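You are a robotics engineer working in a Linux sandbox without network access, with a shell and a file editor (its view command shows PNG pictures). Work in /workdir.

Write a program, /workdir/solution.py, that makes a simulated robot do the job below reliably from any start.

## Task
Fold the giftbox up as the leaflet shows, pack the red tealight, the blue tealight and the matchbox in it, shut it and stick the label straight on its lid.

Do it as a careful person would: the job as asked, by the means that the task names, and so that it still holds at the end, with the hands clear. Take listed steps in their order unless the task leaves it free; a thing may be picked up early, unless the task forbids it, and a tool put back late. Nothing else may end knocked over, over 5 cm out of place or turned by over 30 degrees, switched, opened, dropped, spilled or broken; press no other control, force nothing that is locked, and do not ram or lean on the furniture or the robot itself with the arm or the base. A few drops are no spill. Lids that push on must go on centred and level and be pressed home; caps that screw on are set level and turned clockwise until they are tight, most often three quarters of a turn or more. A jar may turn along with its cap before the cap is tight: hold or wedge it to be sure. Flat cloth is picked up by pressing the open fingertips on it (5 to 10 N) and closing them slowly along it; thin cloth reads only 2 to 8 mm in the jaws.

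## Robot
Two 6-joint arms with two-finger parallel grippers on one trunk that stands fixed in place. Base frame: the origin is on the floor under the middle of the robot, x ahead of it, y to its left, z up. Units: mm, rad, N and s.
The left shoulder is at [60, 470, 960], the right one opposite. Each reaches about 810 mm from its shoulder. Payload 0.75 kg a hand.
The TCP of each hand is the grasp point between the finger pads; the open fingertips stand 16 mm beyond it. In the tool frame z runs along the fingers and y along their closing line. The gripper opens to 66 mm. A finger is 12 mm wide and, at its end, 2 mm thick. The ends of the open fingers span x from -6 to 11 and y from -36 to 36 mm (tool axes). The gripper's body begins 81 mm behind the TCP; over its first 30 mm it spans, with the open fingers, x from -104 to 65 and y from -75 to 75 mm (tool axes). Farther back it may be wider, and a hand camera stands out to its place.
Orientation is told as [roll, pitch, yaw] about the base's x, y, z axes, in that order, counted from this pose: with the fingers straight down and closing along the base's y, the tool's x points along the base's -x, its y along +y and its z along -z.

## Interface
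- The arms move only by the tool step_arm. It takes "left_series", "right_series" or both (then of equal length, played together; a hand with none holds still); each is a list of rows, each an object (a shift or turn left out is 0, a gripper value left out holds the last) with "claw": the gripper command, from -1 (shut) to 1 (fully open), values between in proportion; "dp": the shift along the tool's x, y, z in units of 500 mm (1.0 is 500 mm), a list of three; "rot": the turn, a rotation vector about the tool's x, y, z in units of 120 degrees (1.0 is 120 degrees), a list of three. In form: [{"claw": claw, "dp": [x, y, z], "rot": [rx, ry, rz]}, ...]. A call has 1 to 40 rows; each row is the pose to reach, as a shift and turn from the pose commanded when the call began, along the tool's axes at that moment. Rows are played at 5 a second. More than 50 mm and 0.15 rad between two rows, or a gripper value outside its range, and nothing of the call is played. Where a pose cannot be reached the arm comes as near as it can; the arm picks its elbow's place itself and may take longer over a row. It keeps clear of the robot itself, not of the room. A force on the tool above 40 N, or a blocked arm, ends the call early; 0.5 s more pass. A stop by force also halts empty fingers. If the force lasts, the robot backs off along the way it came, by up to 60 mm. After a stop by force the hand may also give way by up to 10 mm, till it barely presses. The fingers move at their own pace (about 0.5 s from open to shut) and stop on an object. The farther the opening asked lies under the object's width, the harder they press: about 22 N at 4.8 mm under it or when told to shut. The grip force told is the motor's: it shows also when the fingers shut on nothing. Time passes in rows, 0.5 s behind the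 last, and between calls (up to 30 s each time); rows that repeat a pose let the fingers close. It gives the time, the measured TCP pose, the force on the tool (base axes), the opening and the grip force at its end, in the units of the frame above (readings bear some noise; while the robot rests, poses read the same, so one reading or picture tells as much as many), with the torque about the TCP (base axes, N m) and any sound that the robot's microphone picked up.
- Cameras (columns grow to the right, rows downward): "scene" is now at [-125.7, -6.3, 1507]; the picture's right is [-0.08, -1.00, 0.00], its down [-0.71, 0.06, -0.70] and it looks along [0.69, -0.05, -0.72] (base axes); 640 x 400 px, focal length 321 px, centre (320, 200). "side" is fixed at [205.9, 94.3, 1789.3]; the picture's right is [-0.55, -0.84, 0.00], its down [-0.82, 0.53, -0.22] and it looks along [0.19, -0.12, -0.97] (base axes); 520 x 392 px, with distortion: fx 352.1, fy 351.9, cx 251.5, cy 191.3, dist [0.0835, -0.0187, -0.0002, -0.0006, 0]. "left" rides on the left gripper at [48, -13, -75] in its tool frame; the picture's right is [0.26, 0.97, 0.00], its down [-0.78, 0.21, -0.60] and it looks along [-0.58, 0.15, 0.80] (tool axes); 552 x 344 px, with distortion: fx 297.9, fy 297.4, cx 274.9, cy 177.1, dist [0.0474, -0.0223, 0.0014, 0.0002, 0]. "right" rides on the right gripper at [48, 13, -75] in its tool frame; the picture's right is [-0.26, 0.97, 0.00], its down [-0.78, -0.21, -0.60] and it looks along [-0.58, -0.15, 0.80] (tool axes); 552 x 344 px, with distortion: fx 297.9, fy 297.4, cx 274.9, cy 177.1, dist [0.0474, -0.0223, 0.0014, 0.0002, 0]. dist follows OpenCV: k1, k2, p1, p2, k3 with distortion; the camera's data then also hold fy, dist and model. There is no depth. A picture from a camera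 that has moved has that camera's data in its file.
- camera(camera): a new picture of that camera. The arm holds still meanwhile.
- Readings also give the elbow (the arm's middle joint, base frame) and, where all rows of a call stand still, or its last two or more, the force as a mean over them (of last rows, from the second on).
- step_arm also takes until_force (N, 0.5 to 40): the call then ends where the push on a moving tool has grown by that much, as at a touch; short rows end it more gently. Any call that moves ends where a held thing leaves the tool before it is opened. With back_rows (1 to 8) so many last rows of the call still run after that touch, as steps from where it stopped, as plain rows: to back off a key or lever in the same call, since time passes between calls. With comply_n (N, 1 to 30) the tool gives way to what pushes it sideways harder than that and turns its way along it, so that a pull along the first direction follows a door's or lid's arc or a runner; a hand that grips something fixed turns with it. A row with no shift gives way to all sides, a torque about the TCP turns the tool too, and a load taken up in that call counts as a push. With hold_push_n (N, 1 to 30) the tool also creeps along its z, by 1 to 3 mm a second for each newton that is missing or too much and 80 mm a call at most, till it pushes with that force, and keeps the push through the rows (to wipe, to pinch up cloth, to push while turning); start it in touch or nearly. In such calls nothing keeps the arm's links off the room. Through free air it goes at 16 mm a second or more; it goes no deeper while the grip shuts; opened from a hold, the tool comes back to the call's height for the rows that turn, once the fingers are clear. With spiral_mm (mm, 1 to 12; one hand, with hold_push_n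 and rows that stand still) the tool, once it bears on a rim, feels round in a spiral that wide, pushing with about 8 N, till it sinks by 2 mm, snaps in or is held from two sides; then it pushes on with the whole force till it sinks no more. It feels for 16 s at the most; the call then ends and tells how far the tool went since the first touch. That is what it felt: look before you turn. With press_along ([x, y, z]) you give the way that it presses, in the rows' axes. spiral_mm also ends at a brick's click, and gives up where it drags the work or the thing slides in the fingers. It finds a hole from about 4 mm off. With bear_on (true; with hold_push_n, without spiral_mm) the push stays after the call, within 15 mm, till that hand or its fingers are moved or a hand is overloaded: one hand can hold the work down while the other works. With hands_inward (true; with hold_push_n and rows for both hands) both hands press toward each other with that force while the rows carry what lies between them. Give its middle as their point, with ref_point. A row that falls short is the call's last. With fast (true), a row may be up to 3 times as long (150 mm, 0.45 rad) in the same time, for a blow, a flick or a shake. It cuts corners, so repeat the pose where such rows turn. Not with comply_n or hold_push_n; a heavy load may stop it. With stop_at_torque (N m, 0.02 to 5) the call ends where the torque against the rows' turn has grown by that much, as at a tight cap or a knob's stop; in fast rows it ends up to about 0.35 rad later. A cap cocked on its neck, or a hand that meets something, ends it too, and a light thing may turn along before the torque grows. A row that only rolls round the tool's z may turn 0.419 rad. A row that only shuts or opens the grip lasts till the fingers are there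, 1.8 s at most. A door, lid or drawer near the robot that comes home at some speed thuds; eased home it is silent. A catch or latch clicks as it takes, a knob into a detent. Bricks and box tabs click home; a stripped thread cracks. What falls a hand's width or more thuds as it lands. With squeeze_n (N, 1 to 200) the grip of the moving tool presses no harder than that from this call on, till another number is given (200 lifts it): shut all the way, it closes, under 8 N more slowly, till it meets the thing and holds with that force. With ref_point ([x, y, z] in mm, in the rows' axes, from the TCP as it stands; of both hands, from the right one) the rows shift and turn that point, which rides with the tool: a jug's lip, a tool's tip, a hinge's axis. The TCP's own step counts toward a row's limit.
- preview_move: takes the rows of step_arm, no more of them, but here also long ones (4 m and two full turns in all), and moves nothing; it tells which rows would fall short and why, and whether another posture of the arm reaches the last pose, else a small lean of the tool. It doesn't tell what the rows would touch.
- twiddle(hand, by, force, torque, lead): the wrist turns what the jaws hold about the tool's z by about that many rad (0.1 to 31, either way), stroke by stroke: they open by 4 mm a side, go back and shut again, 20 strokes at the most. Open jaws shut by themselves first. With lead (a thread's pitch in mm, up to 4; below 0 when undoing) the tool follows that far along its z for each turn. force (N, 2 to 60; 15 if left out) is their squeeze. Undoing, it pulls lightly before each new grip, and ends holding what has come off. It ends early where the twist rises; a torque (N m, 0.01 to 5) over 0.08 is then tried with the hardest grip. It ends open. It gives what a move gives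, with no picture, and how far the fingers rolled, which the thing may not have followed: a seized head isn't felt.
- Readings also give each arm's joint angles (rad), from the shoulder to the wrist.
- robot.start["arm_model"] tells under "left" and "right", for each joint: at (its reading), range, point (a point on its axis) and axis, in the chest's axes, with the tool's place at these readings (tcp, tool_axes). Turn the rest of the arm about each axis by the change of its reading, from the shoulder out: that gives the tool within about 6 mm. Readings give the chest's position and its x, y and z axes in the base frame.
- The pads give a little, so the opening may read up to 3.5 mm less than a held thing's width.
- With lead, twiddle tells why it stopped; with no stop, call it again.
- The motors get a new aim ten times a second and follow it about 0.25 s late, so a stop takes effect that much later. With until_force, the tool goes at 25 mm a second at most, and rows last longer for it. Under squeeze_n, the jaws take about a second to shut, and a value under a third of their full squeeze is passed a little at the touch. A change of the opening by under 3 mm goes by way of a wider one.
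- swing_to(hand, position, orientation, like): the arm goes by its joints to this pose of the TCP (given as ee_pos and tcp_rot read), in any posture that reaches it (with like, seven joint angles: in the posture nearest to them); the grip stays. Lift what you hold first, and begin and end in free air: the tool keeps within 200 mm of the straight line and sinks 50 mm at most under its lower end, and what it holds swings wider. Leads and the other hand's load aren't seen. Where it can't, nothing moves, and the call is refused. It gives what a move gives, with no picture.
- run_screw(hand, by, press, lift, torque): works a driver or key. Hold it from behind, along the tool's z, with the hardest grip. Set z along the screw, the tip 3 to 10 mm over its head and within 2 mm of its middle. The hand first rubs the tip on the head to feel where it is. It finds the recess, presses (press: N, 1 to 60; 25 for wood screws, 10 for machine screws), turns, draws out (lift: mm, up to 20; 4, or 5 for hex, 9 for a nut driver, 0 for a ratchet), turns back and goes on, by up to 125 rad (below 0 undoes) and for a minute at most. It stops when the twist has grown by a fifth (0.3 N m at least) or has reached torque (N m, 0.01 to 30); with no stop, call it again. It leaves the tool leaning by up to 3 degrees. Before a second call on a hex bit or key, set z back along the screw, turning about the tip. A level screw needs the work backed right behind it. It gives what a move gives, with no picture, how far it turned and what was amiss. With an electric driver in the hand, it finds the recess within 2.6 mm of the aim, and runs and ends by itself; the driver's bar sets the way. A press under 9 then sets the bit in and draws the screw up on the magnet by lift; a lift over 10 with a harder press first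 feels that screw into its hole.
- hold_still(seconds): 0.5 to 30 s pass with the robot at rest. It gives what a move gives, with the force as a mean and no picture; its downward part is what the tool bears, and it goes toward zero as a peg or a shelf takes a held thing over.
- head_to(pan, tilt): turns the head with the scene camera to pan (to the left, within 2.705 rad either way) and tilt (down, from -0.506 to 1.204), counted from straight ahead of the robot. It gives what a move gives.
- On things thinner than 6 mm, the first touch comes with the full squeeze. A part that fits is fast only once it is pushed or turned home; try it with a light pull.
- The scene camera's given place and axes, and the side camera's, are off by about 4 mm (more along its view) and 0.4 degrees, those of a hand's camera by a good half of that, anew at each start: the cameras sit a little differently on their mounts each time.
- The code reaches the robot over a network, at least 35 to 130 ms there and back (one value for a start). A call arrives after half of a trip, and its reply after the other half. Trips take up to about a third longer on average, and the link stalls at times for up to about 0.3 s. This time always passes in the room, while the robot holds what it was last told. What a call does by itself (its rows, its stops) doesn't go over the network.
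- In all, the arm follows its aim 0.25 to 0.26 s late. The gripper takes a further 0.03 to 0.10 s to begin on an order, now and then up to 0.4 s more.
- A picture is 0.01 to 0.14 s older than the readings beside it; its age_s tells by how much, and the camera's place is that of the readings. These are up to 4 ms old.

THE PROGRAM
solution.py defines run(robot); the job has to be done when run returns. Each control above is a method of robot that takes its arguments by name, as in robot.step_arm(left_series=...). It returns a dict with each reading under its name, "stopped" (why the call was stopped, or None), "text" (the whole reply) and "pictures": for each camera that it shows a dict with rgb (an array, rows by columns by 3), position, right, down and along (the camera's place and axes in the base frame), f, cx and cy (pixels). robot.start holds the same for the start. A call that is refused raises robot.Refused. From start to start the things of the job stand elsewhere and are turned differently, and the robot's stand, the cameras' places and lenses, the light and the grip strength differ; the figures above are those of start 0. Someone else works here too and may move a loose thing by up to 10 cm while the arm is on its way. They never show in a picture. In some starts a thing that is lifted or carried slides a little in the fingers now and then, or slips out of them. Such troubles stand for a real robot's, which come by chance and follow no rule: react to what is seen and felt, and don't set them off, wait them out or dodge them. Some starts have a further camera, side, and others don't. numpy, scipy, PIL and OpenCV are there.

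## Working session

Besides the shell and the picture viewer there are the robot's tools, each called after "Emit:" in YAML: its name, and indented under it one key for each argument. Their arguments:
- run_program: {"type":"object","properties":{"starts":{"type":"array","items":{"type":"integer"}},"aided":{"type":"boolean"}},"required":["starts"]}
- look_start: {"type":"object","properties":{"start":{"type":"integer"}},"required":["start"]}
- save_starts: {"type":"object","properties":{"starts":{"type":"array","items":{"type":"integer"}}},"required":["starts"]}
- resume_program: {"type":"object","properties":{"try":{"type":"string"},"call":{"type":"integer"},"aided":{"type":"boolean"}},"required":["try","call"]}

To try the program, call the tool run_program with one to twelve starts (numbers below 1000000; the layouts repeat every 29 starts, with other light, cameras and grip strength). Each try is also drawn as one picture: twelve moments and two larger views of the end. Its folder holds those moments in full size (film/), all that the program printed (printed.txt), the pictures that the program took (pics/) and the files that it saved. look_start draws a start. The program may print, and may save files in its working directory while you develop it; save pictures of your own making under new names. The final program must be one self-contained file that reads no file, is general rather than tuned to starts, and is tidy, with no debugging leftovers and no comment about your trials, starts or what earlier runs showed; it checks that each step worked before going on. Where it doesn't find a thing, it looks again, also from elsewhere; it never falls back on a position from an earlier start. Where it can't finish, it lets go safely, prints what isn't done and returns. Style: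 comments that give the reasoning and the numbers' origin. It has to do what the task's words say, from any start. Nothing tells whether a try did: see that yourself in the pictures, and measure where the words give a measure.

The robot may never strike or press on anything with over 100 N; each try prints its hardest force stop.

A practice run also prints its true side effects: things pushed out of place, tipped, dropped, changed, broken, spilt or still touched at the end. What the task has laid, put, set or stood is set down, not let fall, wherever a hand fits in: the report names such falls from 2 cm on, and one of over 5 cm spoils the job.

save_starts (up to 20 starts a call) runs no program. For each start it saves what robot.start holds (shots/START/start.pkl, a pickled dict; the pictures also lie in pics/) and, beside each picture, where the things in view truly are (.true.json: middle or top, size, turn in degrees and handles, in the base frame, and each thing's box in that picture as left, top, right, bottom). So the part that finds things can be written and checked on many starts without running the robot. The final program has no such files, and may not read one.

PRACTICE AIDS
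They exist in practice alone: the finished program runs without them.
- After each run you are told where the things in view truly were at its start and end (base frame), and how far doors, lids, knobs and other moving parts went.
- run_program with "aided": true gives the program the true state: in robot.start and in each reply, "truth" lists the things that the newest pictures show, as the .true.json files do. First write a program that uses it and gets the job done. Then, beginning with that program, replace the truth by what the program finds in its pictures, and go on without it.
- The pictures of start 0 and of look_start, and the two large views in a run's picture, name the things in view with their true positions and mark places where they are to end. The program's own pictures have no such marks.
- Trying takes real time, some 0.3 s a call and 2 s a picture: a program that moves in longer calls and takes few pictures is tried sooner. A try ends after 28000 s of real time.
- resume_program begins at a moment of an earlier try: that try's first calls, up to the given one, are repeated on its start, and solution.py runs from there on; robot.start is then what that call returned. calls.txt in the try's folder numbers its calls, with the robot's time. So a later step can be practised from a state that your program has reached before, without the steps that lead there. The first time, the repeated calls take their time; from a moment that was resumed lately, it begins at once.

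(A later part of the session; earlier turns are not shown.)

View /workdir/pics/a.png

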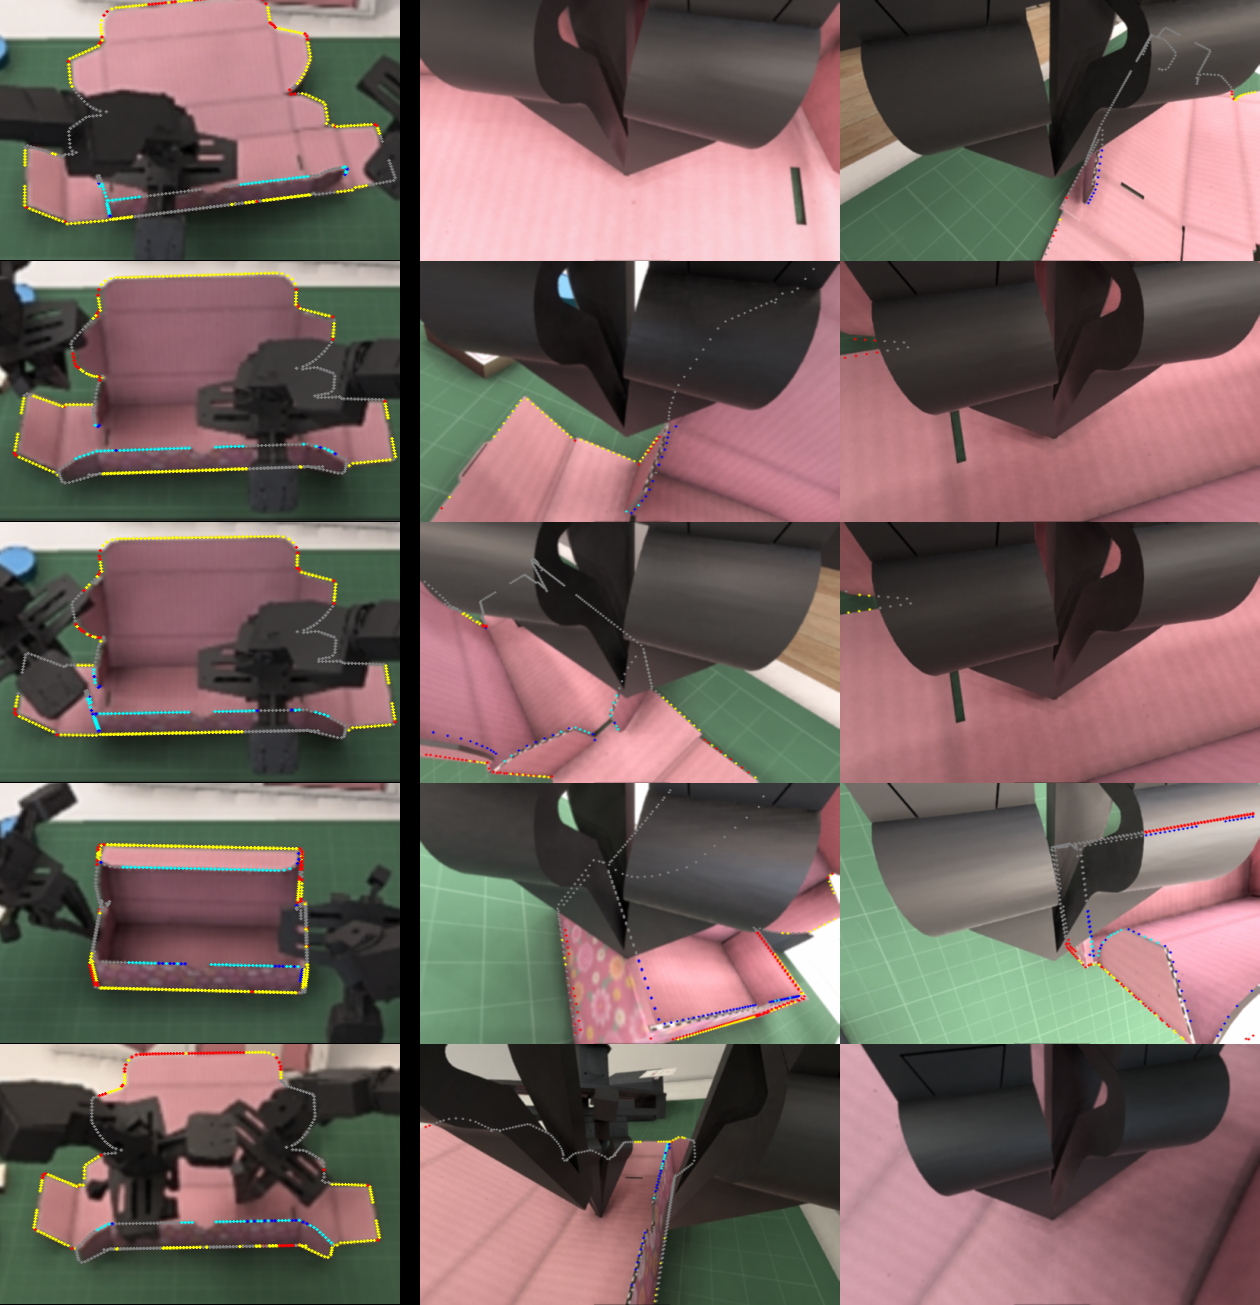

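```bash
cd /workdir; ls; ls dev; wc -l dev/p*.py dev/dv.py
```

```text
__pycache__
dev
mont.py
pics
runs
shots
solution.py
start0
tab.py
base0.py
cal4.pkl
cal4.py
design.py
devlib.py
dry.py
dv.py
e1.py
e10.py
e11.py
e12.py
e13.py
e14.py
e15.py
e16.py
e17.py
e18.py
e19.py
e2.py
e20.py
e21.py
e22.py
e23.py
e24.py
e25.py
e26.py
e27.py
e28.py
e29.py
e3.py
e30.py
e31.py
e32.py
e33.py
e34.py
e35.py
e36.py
e37.py
e38.py
e39.py
e4.py
e40.py
e41.py
e42.py
e43.py
e44.py
e45.py
e46.py
e47.py
e48.py
e49.py
e5.py
e50.py
e51.py
e6.py
e7.py
e8.py
e9.py
ed.py
f0.pkl
f1.py
f2.py
f3.py
f4.py
f5.py
f6.py
f7.py
f8.py
fit0.py
fit1.py
hull.py
idk.py
idn.py
lab_head.py
lay.py
lib.py
mk.sh
o1.txt
o2.txt
opt.py
p1_kin.py
p2_arm.py
p3_rig.py
p4_shapes.py
p5_strokes.py
p6_sight.py
p6_things.py
p7_room.py
p8_hands.py
p9_fold.py
pa_pack.py
pb_shut.py
pc_label.py
pd_job.py
plan.py
rect.py
sv.py
t.py
t2.py
t_chk.py
util.py
vis.py
   127 dev/p1_kin.py
    97 dev/p2_arm.py
   133 dev/p3_rig.py
   111 dev/p4_shapes.py
    57 dev/p5_strokes.py
   360 dev/p6_sight.py
    34 dev/p6_things.py
   130 dev/p7_room.py
   103 dev/p8_hands.py
   407 dev/p9_fold.py
   117 dev/pa_pack.py
    48 dev/pb_shut.py
    85 dev/pc_label.py
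    72 dev/pd_job.py
   116 dev/plan.py
   125 dev/dv.py
  2122 total
```

```bash
cd /workdir/dev; cat p0*.py p1_kin.py p2_arm.py p3_rig.py
```

```text
import re

import cv2
import numpy as np
from scipy import ndimage
from scipy.spatial import ConvexHull
from scipy.spatial.transform import Rotation

DEG = np.pi / 180
LEFT, RIGHT = "left", "right"
HANDS = (LEFT, RIGHT)


# ---------------------------------------------------------------- rigid motions

def turn(v):
    """Rotation matrix of a rotation vector."""
    return cv2.Rodrigues(np.asarray(v, float))[0]


def turn_of(R):
    """Rotation vector of a rotation matrix."""
    return Rotation.from_matrix(R).as_rotvec()


def rx(a):
    c, s = np.cos(a), np.sin(a)
    return np.array([[1, 0, 0], [0, c, -s], [0, s, c]])


def ry(a):
    c, s = np.cos(a), np.sin(a)
    return np.array([[c, 0, s], [0, 1, 0], [-s, 0, c]])


def rz(a):
    c, s = np.cos(a), np.sin(a)
    return np.array([[c, -s, 0], [s, c, 0], [0, 0, 1]])


def frame(R=None, p=(0, 0, 0)):
    """4 x 4 pose from axes and origin."""
    T = np.eye(4)
    if R is not None:
        T[:3, :3] = R
    T[:3, 3] = p
    return T


def inverse(T):
    return frame(T[:3, :3].T, -T[:3, :3].T @ T[:3, 3])


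def apply(T, points):
    return np.asarray(points, float) @ T[:3, :3].T + T[:3, 3]


def shifted(T, d):
    return frame(T[:3, :3], T[:3, 3] + d)


def unit(v):
    v = np.asarray(v, float)
    return v / np.linalg.norm(v)


# ---------------------------------------------------------------- the arms' geometry
# Link lengths and joint directions are those of robot.start["arm_model"].

DOWN = np.diag([-1.0, 1.0, -1.0])        # tool axes at roll = pitch = yaw = 0
FLANGE = np.array([[0, 0, 1.0], [0, 1, 0], [-1, 0, 0]])
MIRROR = {LEFT: -1, RIGHT: 1}            # the left arm counts joints 1, 4 and 6 the other way
UPPER_ARM = np.array([60.0, 0, 300])
FOREARM, WRIST_TO_TCP = 300.0, 199.7
JOINT_MIN = np.array([-3.05, -1.81, 0.04, -3.05, -1.83, -3.05])
JOINT_MAX = np.array([3.05, 1.22, 3.10, 3.05, 2.19, 3.05])


def shoulder(hand):
    return np.array([60.0, -470.0 * MIRROR[hand], 960.0])


def links(hand, q):
    """Elbow, wrist, the six joint axes and the tool's axes at the joint angles q."""
    s = MIRROR[hand]
    R = rz(s * q[0]) @ ry(q[1])
    elbow = shoulder(hand) + R @ UPPER_ARM
    R = R @ ry(q[2] - np.pi / 2)
    wrist = elbow + FOREARM * R[:, 0]
    axes = [np.array([0, 0, s]), R[:, 1], R[:, 1], s * R[:, 0]]
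    R = R @ rx(s * q[3]) @ ry(q[4])
    axes += [R[:, 1], s * R[:, 0]]
    return elbow, wrist, np.array(axes), R @ rx(s * q[5]) @ FLANGE


def forward(hand, q):
    _, wrist, _, R = links(hand, q)
    return frame(R, wrist + WRIST_TO_TCP * R[:, 2])


def joints_for(hand, T):
    """Joint angles (elbow up, wrist bent down) for a tool pose; stretched out if it is too far."""
    s = MIRROR[hand]
    w = T[:3, 3] - WRIST_TO_TCP * T[:3, 2] - shoulder(hand)
    heading, r = np.arctan2(w[1], w[0]), np.hypot(w[0], w[1])
    d, upper = np.hypot(r, w[2]), np.linalg.norm(UPPER_ARM)
    rise = np.arctan2(w[2], r) + np.arccos(min(1, (upper ** 2 + d ** 2 - FOREARM ** 2) / (2 * upper * d)))
    q2 = np.pi / 2 - rise - np.arctan2(UPPER_ARM[0], UPPER_ARM[2])
    slope = np.arctan2(w[2] - upper * np.sin(rise), r - upper * np.cos(rise))
    M = (rz(heading) @ ry(-slope)).T @ T[:3, :3] @ FLANGE.T
    return np.array([s * heading, q2, np.pi / 2 - slope - q2, s * np.arctan2(M[1, 0], -M[2, 0]),
                     np.arccos(np.clip(M[0, 0], -1, 1)), s * np.arctan2(M[0, 1], M[0, 2])])


def gravity_torque(hand, q):
    """Torque (N m) of the arm's own weight at each joint, from rough link masses (kg)."""
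    elbow, wrist, axes, R = links(hand, q)
    base = shoulder(hand)
    masses = np.array([0.8, 0.32, 0.41, 0.12, 0.6])
    centres = np.array([base + 0.7 * (elbow - base), elbow + 0.35 * (wrist - elbow),
                        elbow + 0.87 * (wrist - elbow), wrist + 45 * R[:, 2],
                        wrist + 105 * R[:, 2] - 12 * R[:, 0]])
    torque = np.zeros(6)
    for j, pivot in ((1, base), (2, elbow), (3, wrist), (4, wrist), (5, wrist)):
        lever = masses[j - 1:] @ (centres[j - 1:] - pivot)
        torque[j] = 9.81e-3 * (lever[0] * axes[j, 1] - lever[1] * axes[j, 0])
    return torque


# ---------------------------------------------------------------- true poses and motion

TIP = np.array([3.8, 0.0, 16.0])         # middle of the shut fingertips' end, in tool axes


class Arm:
    """One arm: where it truly is, and what to command so that it truly gets somewhere.

    `error` says how the real arm differs from its readings: six joint zeros (rad), the shift
    (mm) and tilt (rad) of its foot, and the turn and shift of the camera on its mount.
    SPREAD is the size to expect of each.
    The motors lag their command by a sag under gravity and by a band of friction against the
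    way they last moved; both are added to the command, and trimmed from what is read.
    """

    SPREAD = np.r_[[3 * DEG] * 6, [10] * 3, [0.4 * DEG] * 2, [0.25 * DEG] * 3, 1.5, 1.5, 3.5]
    SAG = np.array([0, 0.16, 0.16, 0.8, 0.35, 0]) * DEG          # per N m
    GIVE = np.array([0.5, 0.15, 0.15, 0.65, 0.2, 1.5]) * DEG   # per N m of a load on the tool
    BAND = np.array([0.29, 0.62, 0.40, 0.10, 0.10, 0.22]) * DEG
    REVERSAL = 0.08 * DEG                # travel over which the friction is taken to turn round

    def __init__(self, hand):
        self.hand = hand
        self.error = np.zeros(len(self.SPREAD))
        self.mount = None                # the camera's nominal pose in tool axes
        self.band = self.BAND.copy()
        self.trim = np.zeros(6)
        self.drag = np.zeros(6)          # -1 to 1: which way each joint was last driven
        self.q = self.read = self.command = self.goal = None
        self.adrift = True               # the commanded pose is known only roughly
        self.opening, self.claw = 66.0, 1.0
        self.force, self.push = np.zeros(3), np.zeros(3)

    def take(self, reply):
        axes = Rotation.from_euler("xyz", reply[self.hand + "_tcp_rot"]).as_matrix() @ DOWN
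        self.read = frame(axes, reply[self.hand + "_ee_pos"])
        self.q = joints_for(self.hand, self.read)
        self.opening = reply[self.hand + "_opening"]
        self.force = np.array(reply.get(self.hand + "_mean force", reply[self.hand + "_contact_force"]))

    @property
    def foot(self):
        R, base = turn([*self.error[9:11], 0]), shoulder(self.hand)
        return frame(R, base - R @ base + self.error[6:9])

    def pose_at(self, q):
        return self.foot @ forward(self.hand, q + self.error[:6])

    @property
    def pose(self):
        return self.pose_at(self.q)

    def camera_at(self, q):
        return self.pose_at(q) @ self.mount @ frame(turn(self.error[11:14]), self.error[14:17])

    def reading_for(self, T):
        """The joint readings at which the tool truly has the pose T."""
        return joints_for(self.hand, inverse(self.foot) @ T) - self.error[:6]

    def command_for(self, q, push=(0, 0, 0)):
        """The pose to command so that the joints read q while the fingertips push with `push` (N)."""
        elbow, wrist, axes, R = links(self.hand, q)
        levers = wrist + (WRIST_TO_TCP + TIP[2]) * R[:, 2] - np.array([shoulder(self.hand)] * 2 + [elbow] + [wrist] * 3)
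        torque = np.cross(axes, levers) @ np.asarray(push, float) / 1000
        return forward(self.hand, q - self.SAG * gravity_torque(self.hand, q) + self.GIVE * torque
                       + self.trim + self.band * self.drag)

    def commands(self, path, boost=0):
        """The commands that take the tool through a path of (true pose, claw, push)."""
        commands, before = [], self.q
        for T, _, push in path:
            q = self.reading_for(T)
            self.drag = np.clip(self.drag + (q - before) / self.REVERSAL, -1, 1)
            before = q
            commands.append(self.command_for(q + boost, push))
        return commands

    def row(self, command, claw):
        step = inverse(self.command) @ command
        return {"dp": (step[:3, 3] / 500).tolist(), "rot": (turn_of(step[:3, :3]) / (120 * DEG)).tolist(),
                "claw": float(claw)}

    def learn(self, moved):
        """After a move through free air, put a little of what is left over into trim and band.

        A joint scatters by 0.2 degrees from move to move. Far more means that the robot has
        changed the commanded pose by itself, as it does after an overload.
        """
        miss = self.reading_for(self.goal) - self.q
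        if np.abs(miss * [1, 1, 1, 0.6, 0.8, 0.5]).max() > 0.85 * DEG:
            self.adrift = True
        elif not self.adrift:
            sure = (np.abs(moved) > 0.3 * DEG) & (np.abs(self.drag) > 0.99) & (moved * self.drag > 0)
            self.trim += 0.1 * miss * sure
            self.band = np.clip(self.band + 0.08 * miss * self.drag * sure, 0.6 * self.BAND, 1.5 * self.BAND)


def rows_between(A, B, speed, most=0.12):
    """Rows needed from A to B. A row lasts 0.2 s; a turn counts like the way of the wrist, 200 mm away."""
    way = np.linalg.norm(apply(B, TIP) - apply(A, TIP))
    angle = np.linalg.norm(turn_of(A[:3, :3].T @ B[:3, :3]))
    return max(1, int(np.ceil(max(max(way, 200 * angle) / (0.2 * speed), angle / most) - 1e-6)))


def blend(A, B, share):
    """The pose that far from A to B, with the fingertips on a straight line."""
    R = A[:3, :3] @ turn(share * turn_of(A[:3, :3].T @ B[:3, :3]))
    return frame(R, (1 - share) * apply(A, TIP) + share * apply(B, TIP) - R @ TIP)


class Mishap(Exception):
    """A move did not go as planned. The step can be tried again once the hands have drawn back."""


class Rig:
    """The robot, moved by true tool poses."""

    def __init__(self, robot):
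        self.robot = robot
        self.arms = {hand: Arm(hand) for hand in HANDS}
        self.heard = ""
        self.take(robot.start)
        for arm in self.arms.values():
            arm.command, arm.goal = arm.read, arm.pose
            arm.mount = camera_mount(arm.hand, robot.start)

    def take(self, reply):
        self.reply = reply
        self.heard += reply["text"]
        for arm in self.arms.values():
            arm.take(reply)

    def call(self, name, **arguments):
        reply = getattr(self.robot, name)(**arguments)
        if "left_ee_pos" in reply:
            self.take(reply)
        return reply

    def swing(self, hand, T, push=np.zeros(3)):
        """Go by the joints to T. Afterwards the commanded pose is known exactly."""
        arm = self.arms[hand]
        q = arm.reading_for(T)
        arm.drag = np.clip((q - arm.q) / arm.REVERSAL, -1, 1)
        command = arm.command_for(q, push)
        reply = self.call("swing_to", hand=hand, position=command[:3, 3].tolist(), like=np.insert(q, 2, 0).tolist(),
                          orientation=Rotation.from_matrix(command[:3, :3] @ DOWN).as_euler("xyz").tolist())
        if reply["stopped"]:
            self.give_up(reply["stopped"])
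        arm.command, arm.goal, arm.push, arm.adrift = command, T, push, False

    def give_up(self, why):
        """After a stop, each arm's command lies somewhere in the friction band round the place reached."""
        for arm in self.arms.values():
            arm.drag, arm.push = np.zeros(6), np.zeros(3)
            arm.command, arm.goal, arm.adrift = arm.command_for(arm.q), arm.pose, True
        raise Mishap(why)

    def play(self, paths, free=False, boost=0, carrying=False):
        """Play paths of (pose, claw, push) for one hand or both."""
        arms, length = [self.arms[hand] for hand in paths], max(len(path) for path in paths.values())
        paths = [path + [path[-1]] * (length - len(path)) for path in paths.values()]
        before, rows, heading = [arm.q for arm in arms], [[(arm.command, arm.claw) for arm in arms]], [0]
        for n, commands in enumerate(zip(*[arm.commands(path, boost) for arm, path in zip(arms, paths)])):
            last = rows[-1]
            parts = max(rows_between(A, B, 230, 0.14) for (A, _), B in zip(last, commands))
            rows += [[(blend(A, B, (k + 1) / parts), path[n][1]) for (A, _), B, path in zip(last, commands, paths)]
                     for k in range(parts)]
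            heading += [n] * parts
        for chunk in np.array_split(np.arange(1, len(rows)), (len(rows) + 38) // 40):
            reply = self.call("step_arm", **{arm.hand + "_series": [arm.row(*rows[k][n]) for k in chunk]
                                             for n, arm in enumerate(arms)})
            stopped = reply["stopped"] or ("out of reach" if "out of reach" in reply["text"] else "")
            number = re.search(r"row (\d+)", stopped)
            reached = chunk[min(int(number.group(1)), len(chunk)) - 1 if number else -1]
            for arm, path, (command, claw) in zip(arms, paths, rows[reached]):
                arm.command, arm.claw = command, claw
                arm.goal, _, arm.push = path[heading[reached]]
            if "left the tool" in stopped and not carrying:
                # Card that gives way between the jaws counts as dropped, and both arms slacken.
                for arm in self.arms.values():
                    self.swing(arm.hand, arm.goal, arm.push)
                if reached + 1 < len(rows):
                    self.play({arm.hand: path[heading[reached + 1]:] for arm, path in zip(arms, paths)})
                return
            if stopped:
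                self.give_up(stopped)
        if free:
            for arm, q in zip(arms, before):
                arm.learn(arm.q - q)

    def move(self, keys, speed=150, free=False, **options):
        """keys: for each hand that moves, its keys. Both hands pass their n-th keys together.

        A key is a pose, (pose, claw) or (pose, claw, push); a claw of None stays as it is.
        """
        paths = {hand: [] for hand in keys}
        state = {hand: (self.arms[hand].goal, self.arms[hand].claw, self.arms[hand].push) for hand in keys}
        for n in range(max(len(k) for k in keys.values())):
            legs = {}
            for hand, its in keys.items():
                key = its[min(n, len(its) - 1)]
                B, claw, push = ((key if isinstance(key, tuple) else (key,)) + (None, None))[:3]
                legs[hand] = (B, state[hand][1] if claw is None else claw, np.zeros(3) if push is None else push)
            count = max(rows_between(state[hand][0], legs[hand][0], speed) for hand in keys)
            for hand, (B, to, harder) in legs.items():
                A, claw, push = state[hand]
                paths[hand] += [(blend(A, B, t), claw + (to - claw) * t, push + (harder - push) * t)
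                                for t in np.arange(1, count + 1) / count]
            state = legs
        return self.play(paths, free, **options)

    def miss(self, hand):
        arm = self.arms[hand]
        return apply(arm.goal, TIP) - apply(arm.pose, TIP)

    def settle(self, hand, within=1.2, tries=3):
        """In free air: nudge until the fingertips are within so many mm of their goal."""
        arm, boost = self.arms[hand], np.zeros(6)
        if arm.adrift:
            self.swing(hand, arm.goal)
        for _ in range(tries):
            if np.linalg.norm(self.miss(hand)) <= within:
                return
            gap = arm.reading_for(arm.goal) - arm.q
            # A joint that stuck although it was driven that way needs a little more.
            boost = np.where(gap * arm.drag > 0, boost + 0.7 * np.clip(gap, -0.5 * DEG, 0.5 * DEG), 0)
            arm.drag = np.zeros(6)
            self.play({hand: [(arm.goal, arm.claw, np.zeros(3))] * 2}, boost=boost)cat: 'p0*.py': No such file or directory
```

```bash
cd /workdir/dev; cat p4_shapes.py p5_strokes.py p6_things.py p7_room.py
```

```text
# ---------------------------------------------------------------- the box's geometry
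# Box axes: X to the right, Y toward the lid, Z up, from the middle of the floor panel, on the mat.
# Outlines and creases (mm) are measured on the flat blank. The card is 2 mm thick and folds about
# its middle; a positive angle folds a panel toward the side that lies up.

CARD = 2.0
RIM = 49.0                               # height of the finished tray


def both_sides(half):
    return half + [(-x, y) for x, y in half[::-1]]


def blank_panels():
    """name: (the panel it hangs on, a point of its crease, the way it points from there, outline)."""
    ear = [(113.5, 48), (151, 48), (155.5, 52), (155.5, 75.5), (132, 90.2), (113.5, 91.5)]
    panels = {
        "floor": (None, (0, 0), (0, 1), both_sides([(116, -46), (116, 46)])),
        "front": ("floor", (0, -46), (0, -1), both_sides([(113.3, -46), (113.3, -93)])),
        "back": ("floor", (0, 46), (0, 1), both_sides([(113.3, 46), (113.3, 93)])),
        "lid": ("back", (0, 93), (0, 1), both_sides([(108, 93), (108, 183)])),
        "tuck": ("lid", (0, 183), (0, 1), both_sides([(104, 183), (104, 207), (101, 214), (97, 219.5),
                                                      (92, 223), (85, 225)]))}
    for s in (-1, 1):
        for name, parent, x, outline in (
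                ("outer", "floor", 116, [(116, -47), (163, -47), (163, 47), (116, 47)]),
                ("top", ("outer", s), 163, [(163, -44), (168, -44), (168, 44), (163, 44)]),
                ("inner", ("top", s), 168, [(168, -44), (213.4, -40.8), (213.4, 40.8), (168, 44)]),
                ("front ear", "front", 113.5, [(x, -y) for x, y in ear]),
                ("back ear", "back", 113.5, ear),
                ("wing", "lid", 107.5, [(107.5, 95), (118, 98), (128, 105.5), (137.5, 117), (147, 133.5),
                                        (147, 165), (107.5, 178.8)])):
            panels[name, s] = (parent, (s * x, 0), (s, 0), [(s * x, y) for x, y in outline])
    return panels


PANELS = blank_panels()


def panel_poses(angles, box=np.eye(4)):
    """For each panel, the motion that takes it from the flat blank to these angles (degrees)."""
    poses = {}
    for name, (parent, point, way, _) in PANELS.items():
        pivot = np.array([*point, CARD / 2])
        R = turn(angles.get(name, 0) * DEG * np.array([way[1], -way[0], 0.0]))
        poses[name] = (box if parent is None else poses[parent]) @ frame(R, pivot - R @ pivot)
    return poses


def along_outline(outline, step):
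    """Points at most `step` apart round an outline."""
    corners = np.array(outline, float)
    return np.vstack([np.linspace(a, b, int(np.ceil(np.linalg.norm(b - a) / step)), endpoint=False)
                      for a, b in zip(corners, np.roll(corners, -1, 0))])


def panel_points(outline, step=7.0):
    """Points in a panel's middle plane: close together on its rim, a grid within."""
    corners = np.array(outline, np.float32)
    low, high = corners.min(0), corners.max(0)
    grid = [(x, y) for x in np.arange(low[0] + step / 2, high[0], step) for y in np.arange(low[1] + step / 2, high[1], step)
            if cv2.pointPolygonTest(corners, (float(x), float(y)), True) > 2]
    flat = np.vstack([along_outline(outline, 3.0), np.reshape(grid, (-1, 2))])
    return np.c_[flat, np.full(len(flat), CARD / 2)]


PANEL_POINTS = {name: panel_points(panel[3]) for name, panel in PANELS.items()}


# ---------------------------------------------------------------- the hand's geometry
# Convex parts in tool axes (mm), from the robot's description and the hand's look in the cameras.

def block(xs, ys, zs):
    return np.array([(x, y, z) for x in xs for y in ys for z in zs], float)


class Convex:
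    def __init__(self, corners):
        self.corners = np.asarray(corners, float)
        self.planes = np.unique(ConvexHull(self.corners).equations.round(5), axis=0).astype(np.float32)

    def distance(self, points):
        """How far points lie outside (never more than truly); below zero inside."""
        return (self.planes[:, :3] @ points.T + self.planes[:, 3:]).max(0)


# The finger on the +y side when shut, by its cross-sections; the other is its mirror image.
FINGER = Convex(np.vstack([block((-1, 8.5), (0, 2), [16]), block((-19, 19), (3.5, 22), [-35]),
                           block((-28, 28), (5, 26), [-55, -80])]))
BODY = {hand: [Convex(block((-30, 30), (-76, 76), (-103, -77))),                    # the fingers' rail
               Convex(block((-35, 32), (-38, 38), (-215, -100))),                   # motor and wrist
               Convex(block((-112, -25), (-28, 28), (-143, -96))),                  # the big camera
               Convex(block((25, 67), 13 * MIRROR[hand] + np.array([-13, 13]), (-98, -72)))]
        for hand in HANDS}


def finger_distance(points, opening):
    folded = points.copy()
    folded[:, 1] = np.abs(folded[:, 1]) - opening / 2
    return FINGER.distance(folded)


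def body_distance(hand, points):
    return np.min([part.distance(points) for part in BODY[hand]], 0)


def hand_corners(hand, opening):
    finger = FINGER.corners + [0, opening / 2, 0]
    return np.vstack([finger, finger * [1, -1, 1]] + [part.corners for part in BODY[hand]])


# ---------------------------------------------------------------- placing a finger on a panel

def orient(lean_x, lean_y, spin):
    """Tool axes in box axes: the hand leans toward +X and +Y and is spun about itself (degrees).

    With no spin the jaws close along X and the big camera is on the side of the lid.
    """
    return turn(np.array([-lean_y, lean_x, 0.0]) * DEG) @ rz(spin * DEG) @ np.array([[0, -1, 0], [-1, 0, 0], [0, 0, -1.0]])


def lean_of(R):
    """The inverse of orient."""
    tilt = np.cross([0, 0, 1], -R[:, 2])
    tilt *= np.arccos(np.clip(-R[2, 2], -1, 1)) / max(np.linalg.norm(tilt), 1e-9)
    rest = turn(-tilt) @ R @ orient(0, 0, 0).T
    return np.array([tilt[1], -tilt[0], np.arctan2(rest[1, 0], rest[0, 0])]) / DEG


def tip_of(opening=0, finger=0):
    """Middle of the end of the finger on the tool's +y (1) or -y (-1) side, or of both (0)."""
    return TIP + [0, finger * (opening / 2 + 1), 0]


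def tip_at(point, lean, opening=0, finger=0):
    R = orient(*lean)
    return frame(R, np.asarray(point, float) - R @ tip_of(opening, finger))


def claw_for(opening):
    return opening / 33 - 1                  # the jaws open to 66 mm


def touch(pose, name, spot, lean, opening=0, finger=0, side=-1):
    """The tool pose at which a finger just touches a panel near `spot` (a point of the flat blank).

    `side` is -1 for the face that lay on the mat, 1 for the other. The fingers are wedges, so the
    flank may meet the panel's rim before the end meets its face.
    """
    away = side * pose[:3, 2]
    T = tip_at(apply(pose, [*spot, CARD / 2 + side]), lean, opening, finger)
    way = T[:3, :3].T @ away
    back = 4.5 * abs(way[0]) + (1 if finger else 2) * abs(way[1])       # half the size of the end
    rim = along_outline(PANELS[name][3], 2.0)
    rim = apply(inverse(T) @ pose, np.c_[rim, np.full(len(rim), CARD / 2 + side)])
    for s in (finger,) if finger else (-1, 1):
        rate = -FINGER.planes[:, :3] @ (way * [1, s, 1]) + 1e-6
        reach = -(FINGER.planes[:, :3] @ (rim * [1, s, 1] - [0, opening / 2, 0]).T + FINGER.planes[:, 3:]) / rate[:, None]
        leaves, enters = reach[rate > 0].min(0), reach[rate < 0].max(0)
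        back = max(back, leaves[leaves > enters].max(initial=0))
    return shifted(T, away * back)


def lean_at(leans, angle):
    """The lean at an angle of a stroke, from a table {angle: lean}."""
    return np.array([np.interp(angle, list(leans), column) for column in zip(*leans.values())])


# ---------------------------------------------------------------- the things to pack

RED, BLUE, MATCHBOX = "red tealight", "blue tealight", "matchbox"


class Thing:
    """`place` is the middle of its underside and its yaw. Sizes (mm) are measured in the pictures."""

    def __init__(self, name, place):
        self.name, self.place = name, np.array(place, float)
        self.round = name != MATCHBOX
        self.width, self.height = (55, 22) if self.round else (36, 16)
        self.opening = min(66, self.width + 18)
        angles = np.arange(0, 360, 10) * DEG
        self.outline = (27.5 * np.c_[np.cos(angles), np.sin(angles)] if self.round
                        else along_outline(both_sides([(18, -26.5), (18, 26.5)]), 4))

    @property
    def frame(self):
        return frame(rz(self.place[3]), self.place[:3])

    def jaw_yaws(self):
        return np.arange(0, 360, 15) * DEG if self.round else self.place[3] + np.array([0, np.pi])

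    def grip(self, lean):
        """The tool's pose in the thing's axes, with the pads at half its height."""
        R = orient(*lean)
        return frame(R, [0, 0, self.height / 2] - R @ (TIP - [0, 0, 3]))

    def shell(self):
        return apply(self.frame, np.vstack([np.c_[share * self.outline, np.full(len(self.outline), z)] for share, z in
                                            ((1, 2), (1, self.height / 2), (1, self.height), (0.5, self.height))]))


# ---------------------------------------------------------------- keeping clear of things

TABLE = MAT - 8                          # the board is 8 mm thick
DECK = np.array([180.0, 833.0])          # x and z of the front edge of the robot's own platform
LEAFLET_X = 720.0                        # the leaflet stands beyond this
FOREARM_RADIUS = 42.0
LOAD = Convex(block((-28, 36), (-30, 30), (-5, 28)))      # what a carried thing takes up, in tool axes


def shell(xs, ys, zs, step=12.0):
    """Points all over a block's faces."""
    axes = [np.linspace(a, b, int((b - a) / step) + 2) for a, b in (xs, ys, zs)]
    points = np.stack(np.meshgrid(*axes), -1).reshape(-1, 3)
    return points[((points == points.min(0)) | (points == points.max(0))).any(1)]


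BODY_SHELL = {hand: np.vstack([shell(*zip(part.corners.min(0), part.corners.max(0)), 20) for part in BODY[hand]])
              for hand in HANDS}
FINGER_SHELL = np.vstack([np.linspace(FINGER.corners[k], FINGER.corners[n], 6)
                          for k, n in ((0, 4), (1, 5), (2, 6), (3, 7), (4, 8), (5, 10), (6, 12), (7, 14))])


def hand_shell(hand, opening):
    finger = FINGER_SHELL + [0, opening / 2, 0]
    return np.vstack([finger, finger * [1, -1, 1], BODY_SHELL[hand]])


def segment_distance(points, a, b):
    share = np.clip((points - a) @ (b - a) / ((b - a) @ (b - a)), 0, 1)
    return np.linalg.norm(points - a - share[:, None] * (b - a), axis=1)


def strain(arm, T):
    """0 if the arm takes the pose with ease; grows as it nears a limit, to 1 at the limit and on."""
    q = arm.reading_for(T)
    short = np.linalg.norm(arm.pose_at(q)[:3, 3] - T[:3, 3])
    # A straight wrist (joint 5 at 0) or a stretched elbow (joint 3 at 0.2) makes the joints race.
    margins = np.r_[q - JOINT_MIN, JOINT_MAX - q, q[4] - 0.12, q[2] - 0.2, 2.4 - abs(q[3])]
    return max(0, 1 - (margins.min() - 0.08) / 0.15) + max(0, short - 1)


class Room:
    """What a hand could run into: the box, the things on the table, the robot's platform, the other arm."""

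    def __init__(self, arms):
        self.arms = arms
        self.box = None
        self.solids = {}                 # name: points on its surface
        self.laden = set()               # the hands that carry something

    def lift(self, hand, thing):
        self.solids.pop(thing.name, None)
        self.laden.add(hand)

    def put(self, hand, thing, F):
        thing.place[:] = *F[:3, 3], np.arctan2(F[1, 0], F[0, 0])
        self.solids[thing.name] = thing.shell()
        self.laden.discard(hand)

    def obstacles(self, hand, box=True, other=True, without=()):
        clouds = [points for name, points in self.solids.items() if name not in without]
        if box and self.box is not None:
            clouds += [apply(pose, PANEL_POINTS[name][::2]) for name, pose in zip(NAMES, self.box.poses())
                       if name not in without]
        if other:
            arm = self.arms[LEFT if hand == RIGHT else RIGHT]
            clouds.append(apply(arm.goal, hand_shell(arm.hand, 33 * (arm.claw + 1))))
            elbow, wrist, axes, _ = links(arm.hand, joints_for(arm.hand, arm.goal))
            ring = FOREARM_RADIUS * np.array([turn(axes[3] * k * np.pi / 4) @ axes[2] for k in range(8)])
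            clouds.append((np.linspace(elbow, wrist + 30 * unit(wrist - elbow), 14)[:, None] + ring).reshape(-1, 3))
        return np.vstack(clouds + [np.zeros((1, 3))]).astype(np.float32)

    def gap(self, hand, T, opening, obstacles, ground=True):
        """The least distance (mm) of hand and forearm from the obstacles and the fixed surroundings."""
        local = ((obstacles - T[:3, 3]) @ T[:3, :3]).astype(np.float32)
        near = local[(np.abs(local - [-20, 0, -100]) < [135, 120, 160]).all(1)]
        gaps = [40.0]
        if len(near):
            gaps += [finger_distance(near, opening).min(), body_distance(hand, near).min()]
            if hand in self.laden:
                gaps.append(LOAD.distance(near).min())
        elbow, wrist, _, _ = links(hand, joints_for(hand, T))
        gaps.append(segment_distance(obstacles, elbow, wrist).min() - FOREARM_RADIUS)
        outside = hand_shell(hand, opening)
        points = apply(T, outside)
        gaps += [LEAFLET_X - points[:, 0].max(), (points[0 if ground else len(FINGER_SHELL) * 2:, 2] - MAT).min()]
        # The robot minds its platform by its readings, the hand meets it by its true pose.
        read = apply(forward(hand, self.arms[hand].reading_for(T)), outside)
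        gaps.append(np.max(np.vstack([points, read])[:, ::2] - DECK, axis=1).min() - 10)
        return min(gaps)

    def route(self, hand, goal, opening, obstacles, margin=18.0):
        """Poses from where the hand is to the goal: away, across by the joints, and in."""
        arm = self.arms[hand]

        def cost(poses):
            gaps = np.array([self.gap(hand, T, opening, obstacles) for T in poses])
            return (np.maximum(0, margin - gaps) ** 2).sum() + 300 * np.maximum(0, 2 - gaps).sum()

        def exits(T):
            found = []
            outward, up = np.array([0, -MIRROR[hand], 0]), np.array([0, 0, 1])
            for way in (0 * up, 40 * up, 90 * up, 160 * up, -50 * T[:3, 2], 70 * outward, 70 * outward + 60 * up,
                        -70 * T[:3, 2] + 70 * up, 130 * outward + 120 * up):
                count = int(np.linalg.norm(way) / 12) + 1
                poses = [shifted(T, way * k / count) for k in range(count + 1)]
                if not way.any() or strain(arm, poses[-1]) < 1:
                    found.append((cost(poses[1:]) * way.any() + 0.3 * np.linalg.norm(way), poses))
            return found

        def across(A, B):
            a, b = arm.reading_for(A), arm.reading_for(B)
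            count = int(np.abs(b - a) @ [500, 450, 350, 150, 200, 80] / 25) + 2
            return [A] + [arm.pose_at(q) for q in np.linspace(a, b, count + 1)[1:-1]] + [B]

        direct = across(arm.goal, goal)
        if cost(direct[1:-1]) == 0:
            return direct
        best, entries = (np.inf, None), exits(goal)
        for ends, away, back in sorted(((a[0] + b[0], a[1], b[1]) for a in exits(arm.goal) for b in entries),
                                       key=lambda choice: choice[0]):
            if ends >= best[0]:
                break
            middle = across(away[-1], back[-1])
            total = ends + cost(middle[1:-1]) + 2 * len(middle)
            if total < best[0]:
                best = (total, [away[-1]] + middle[1:-1] + [back[-1], goal])
        return best[1]
```

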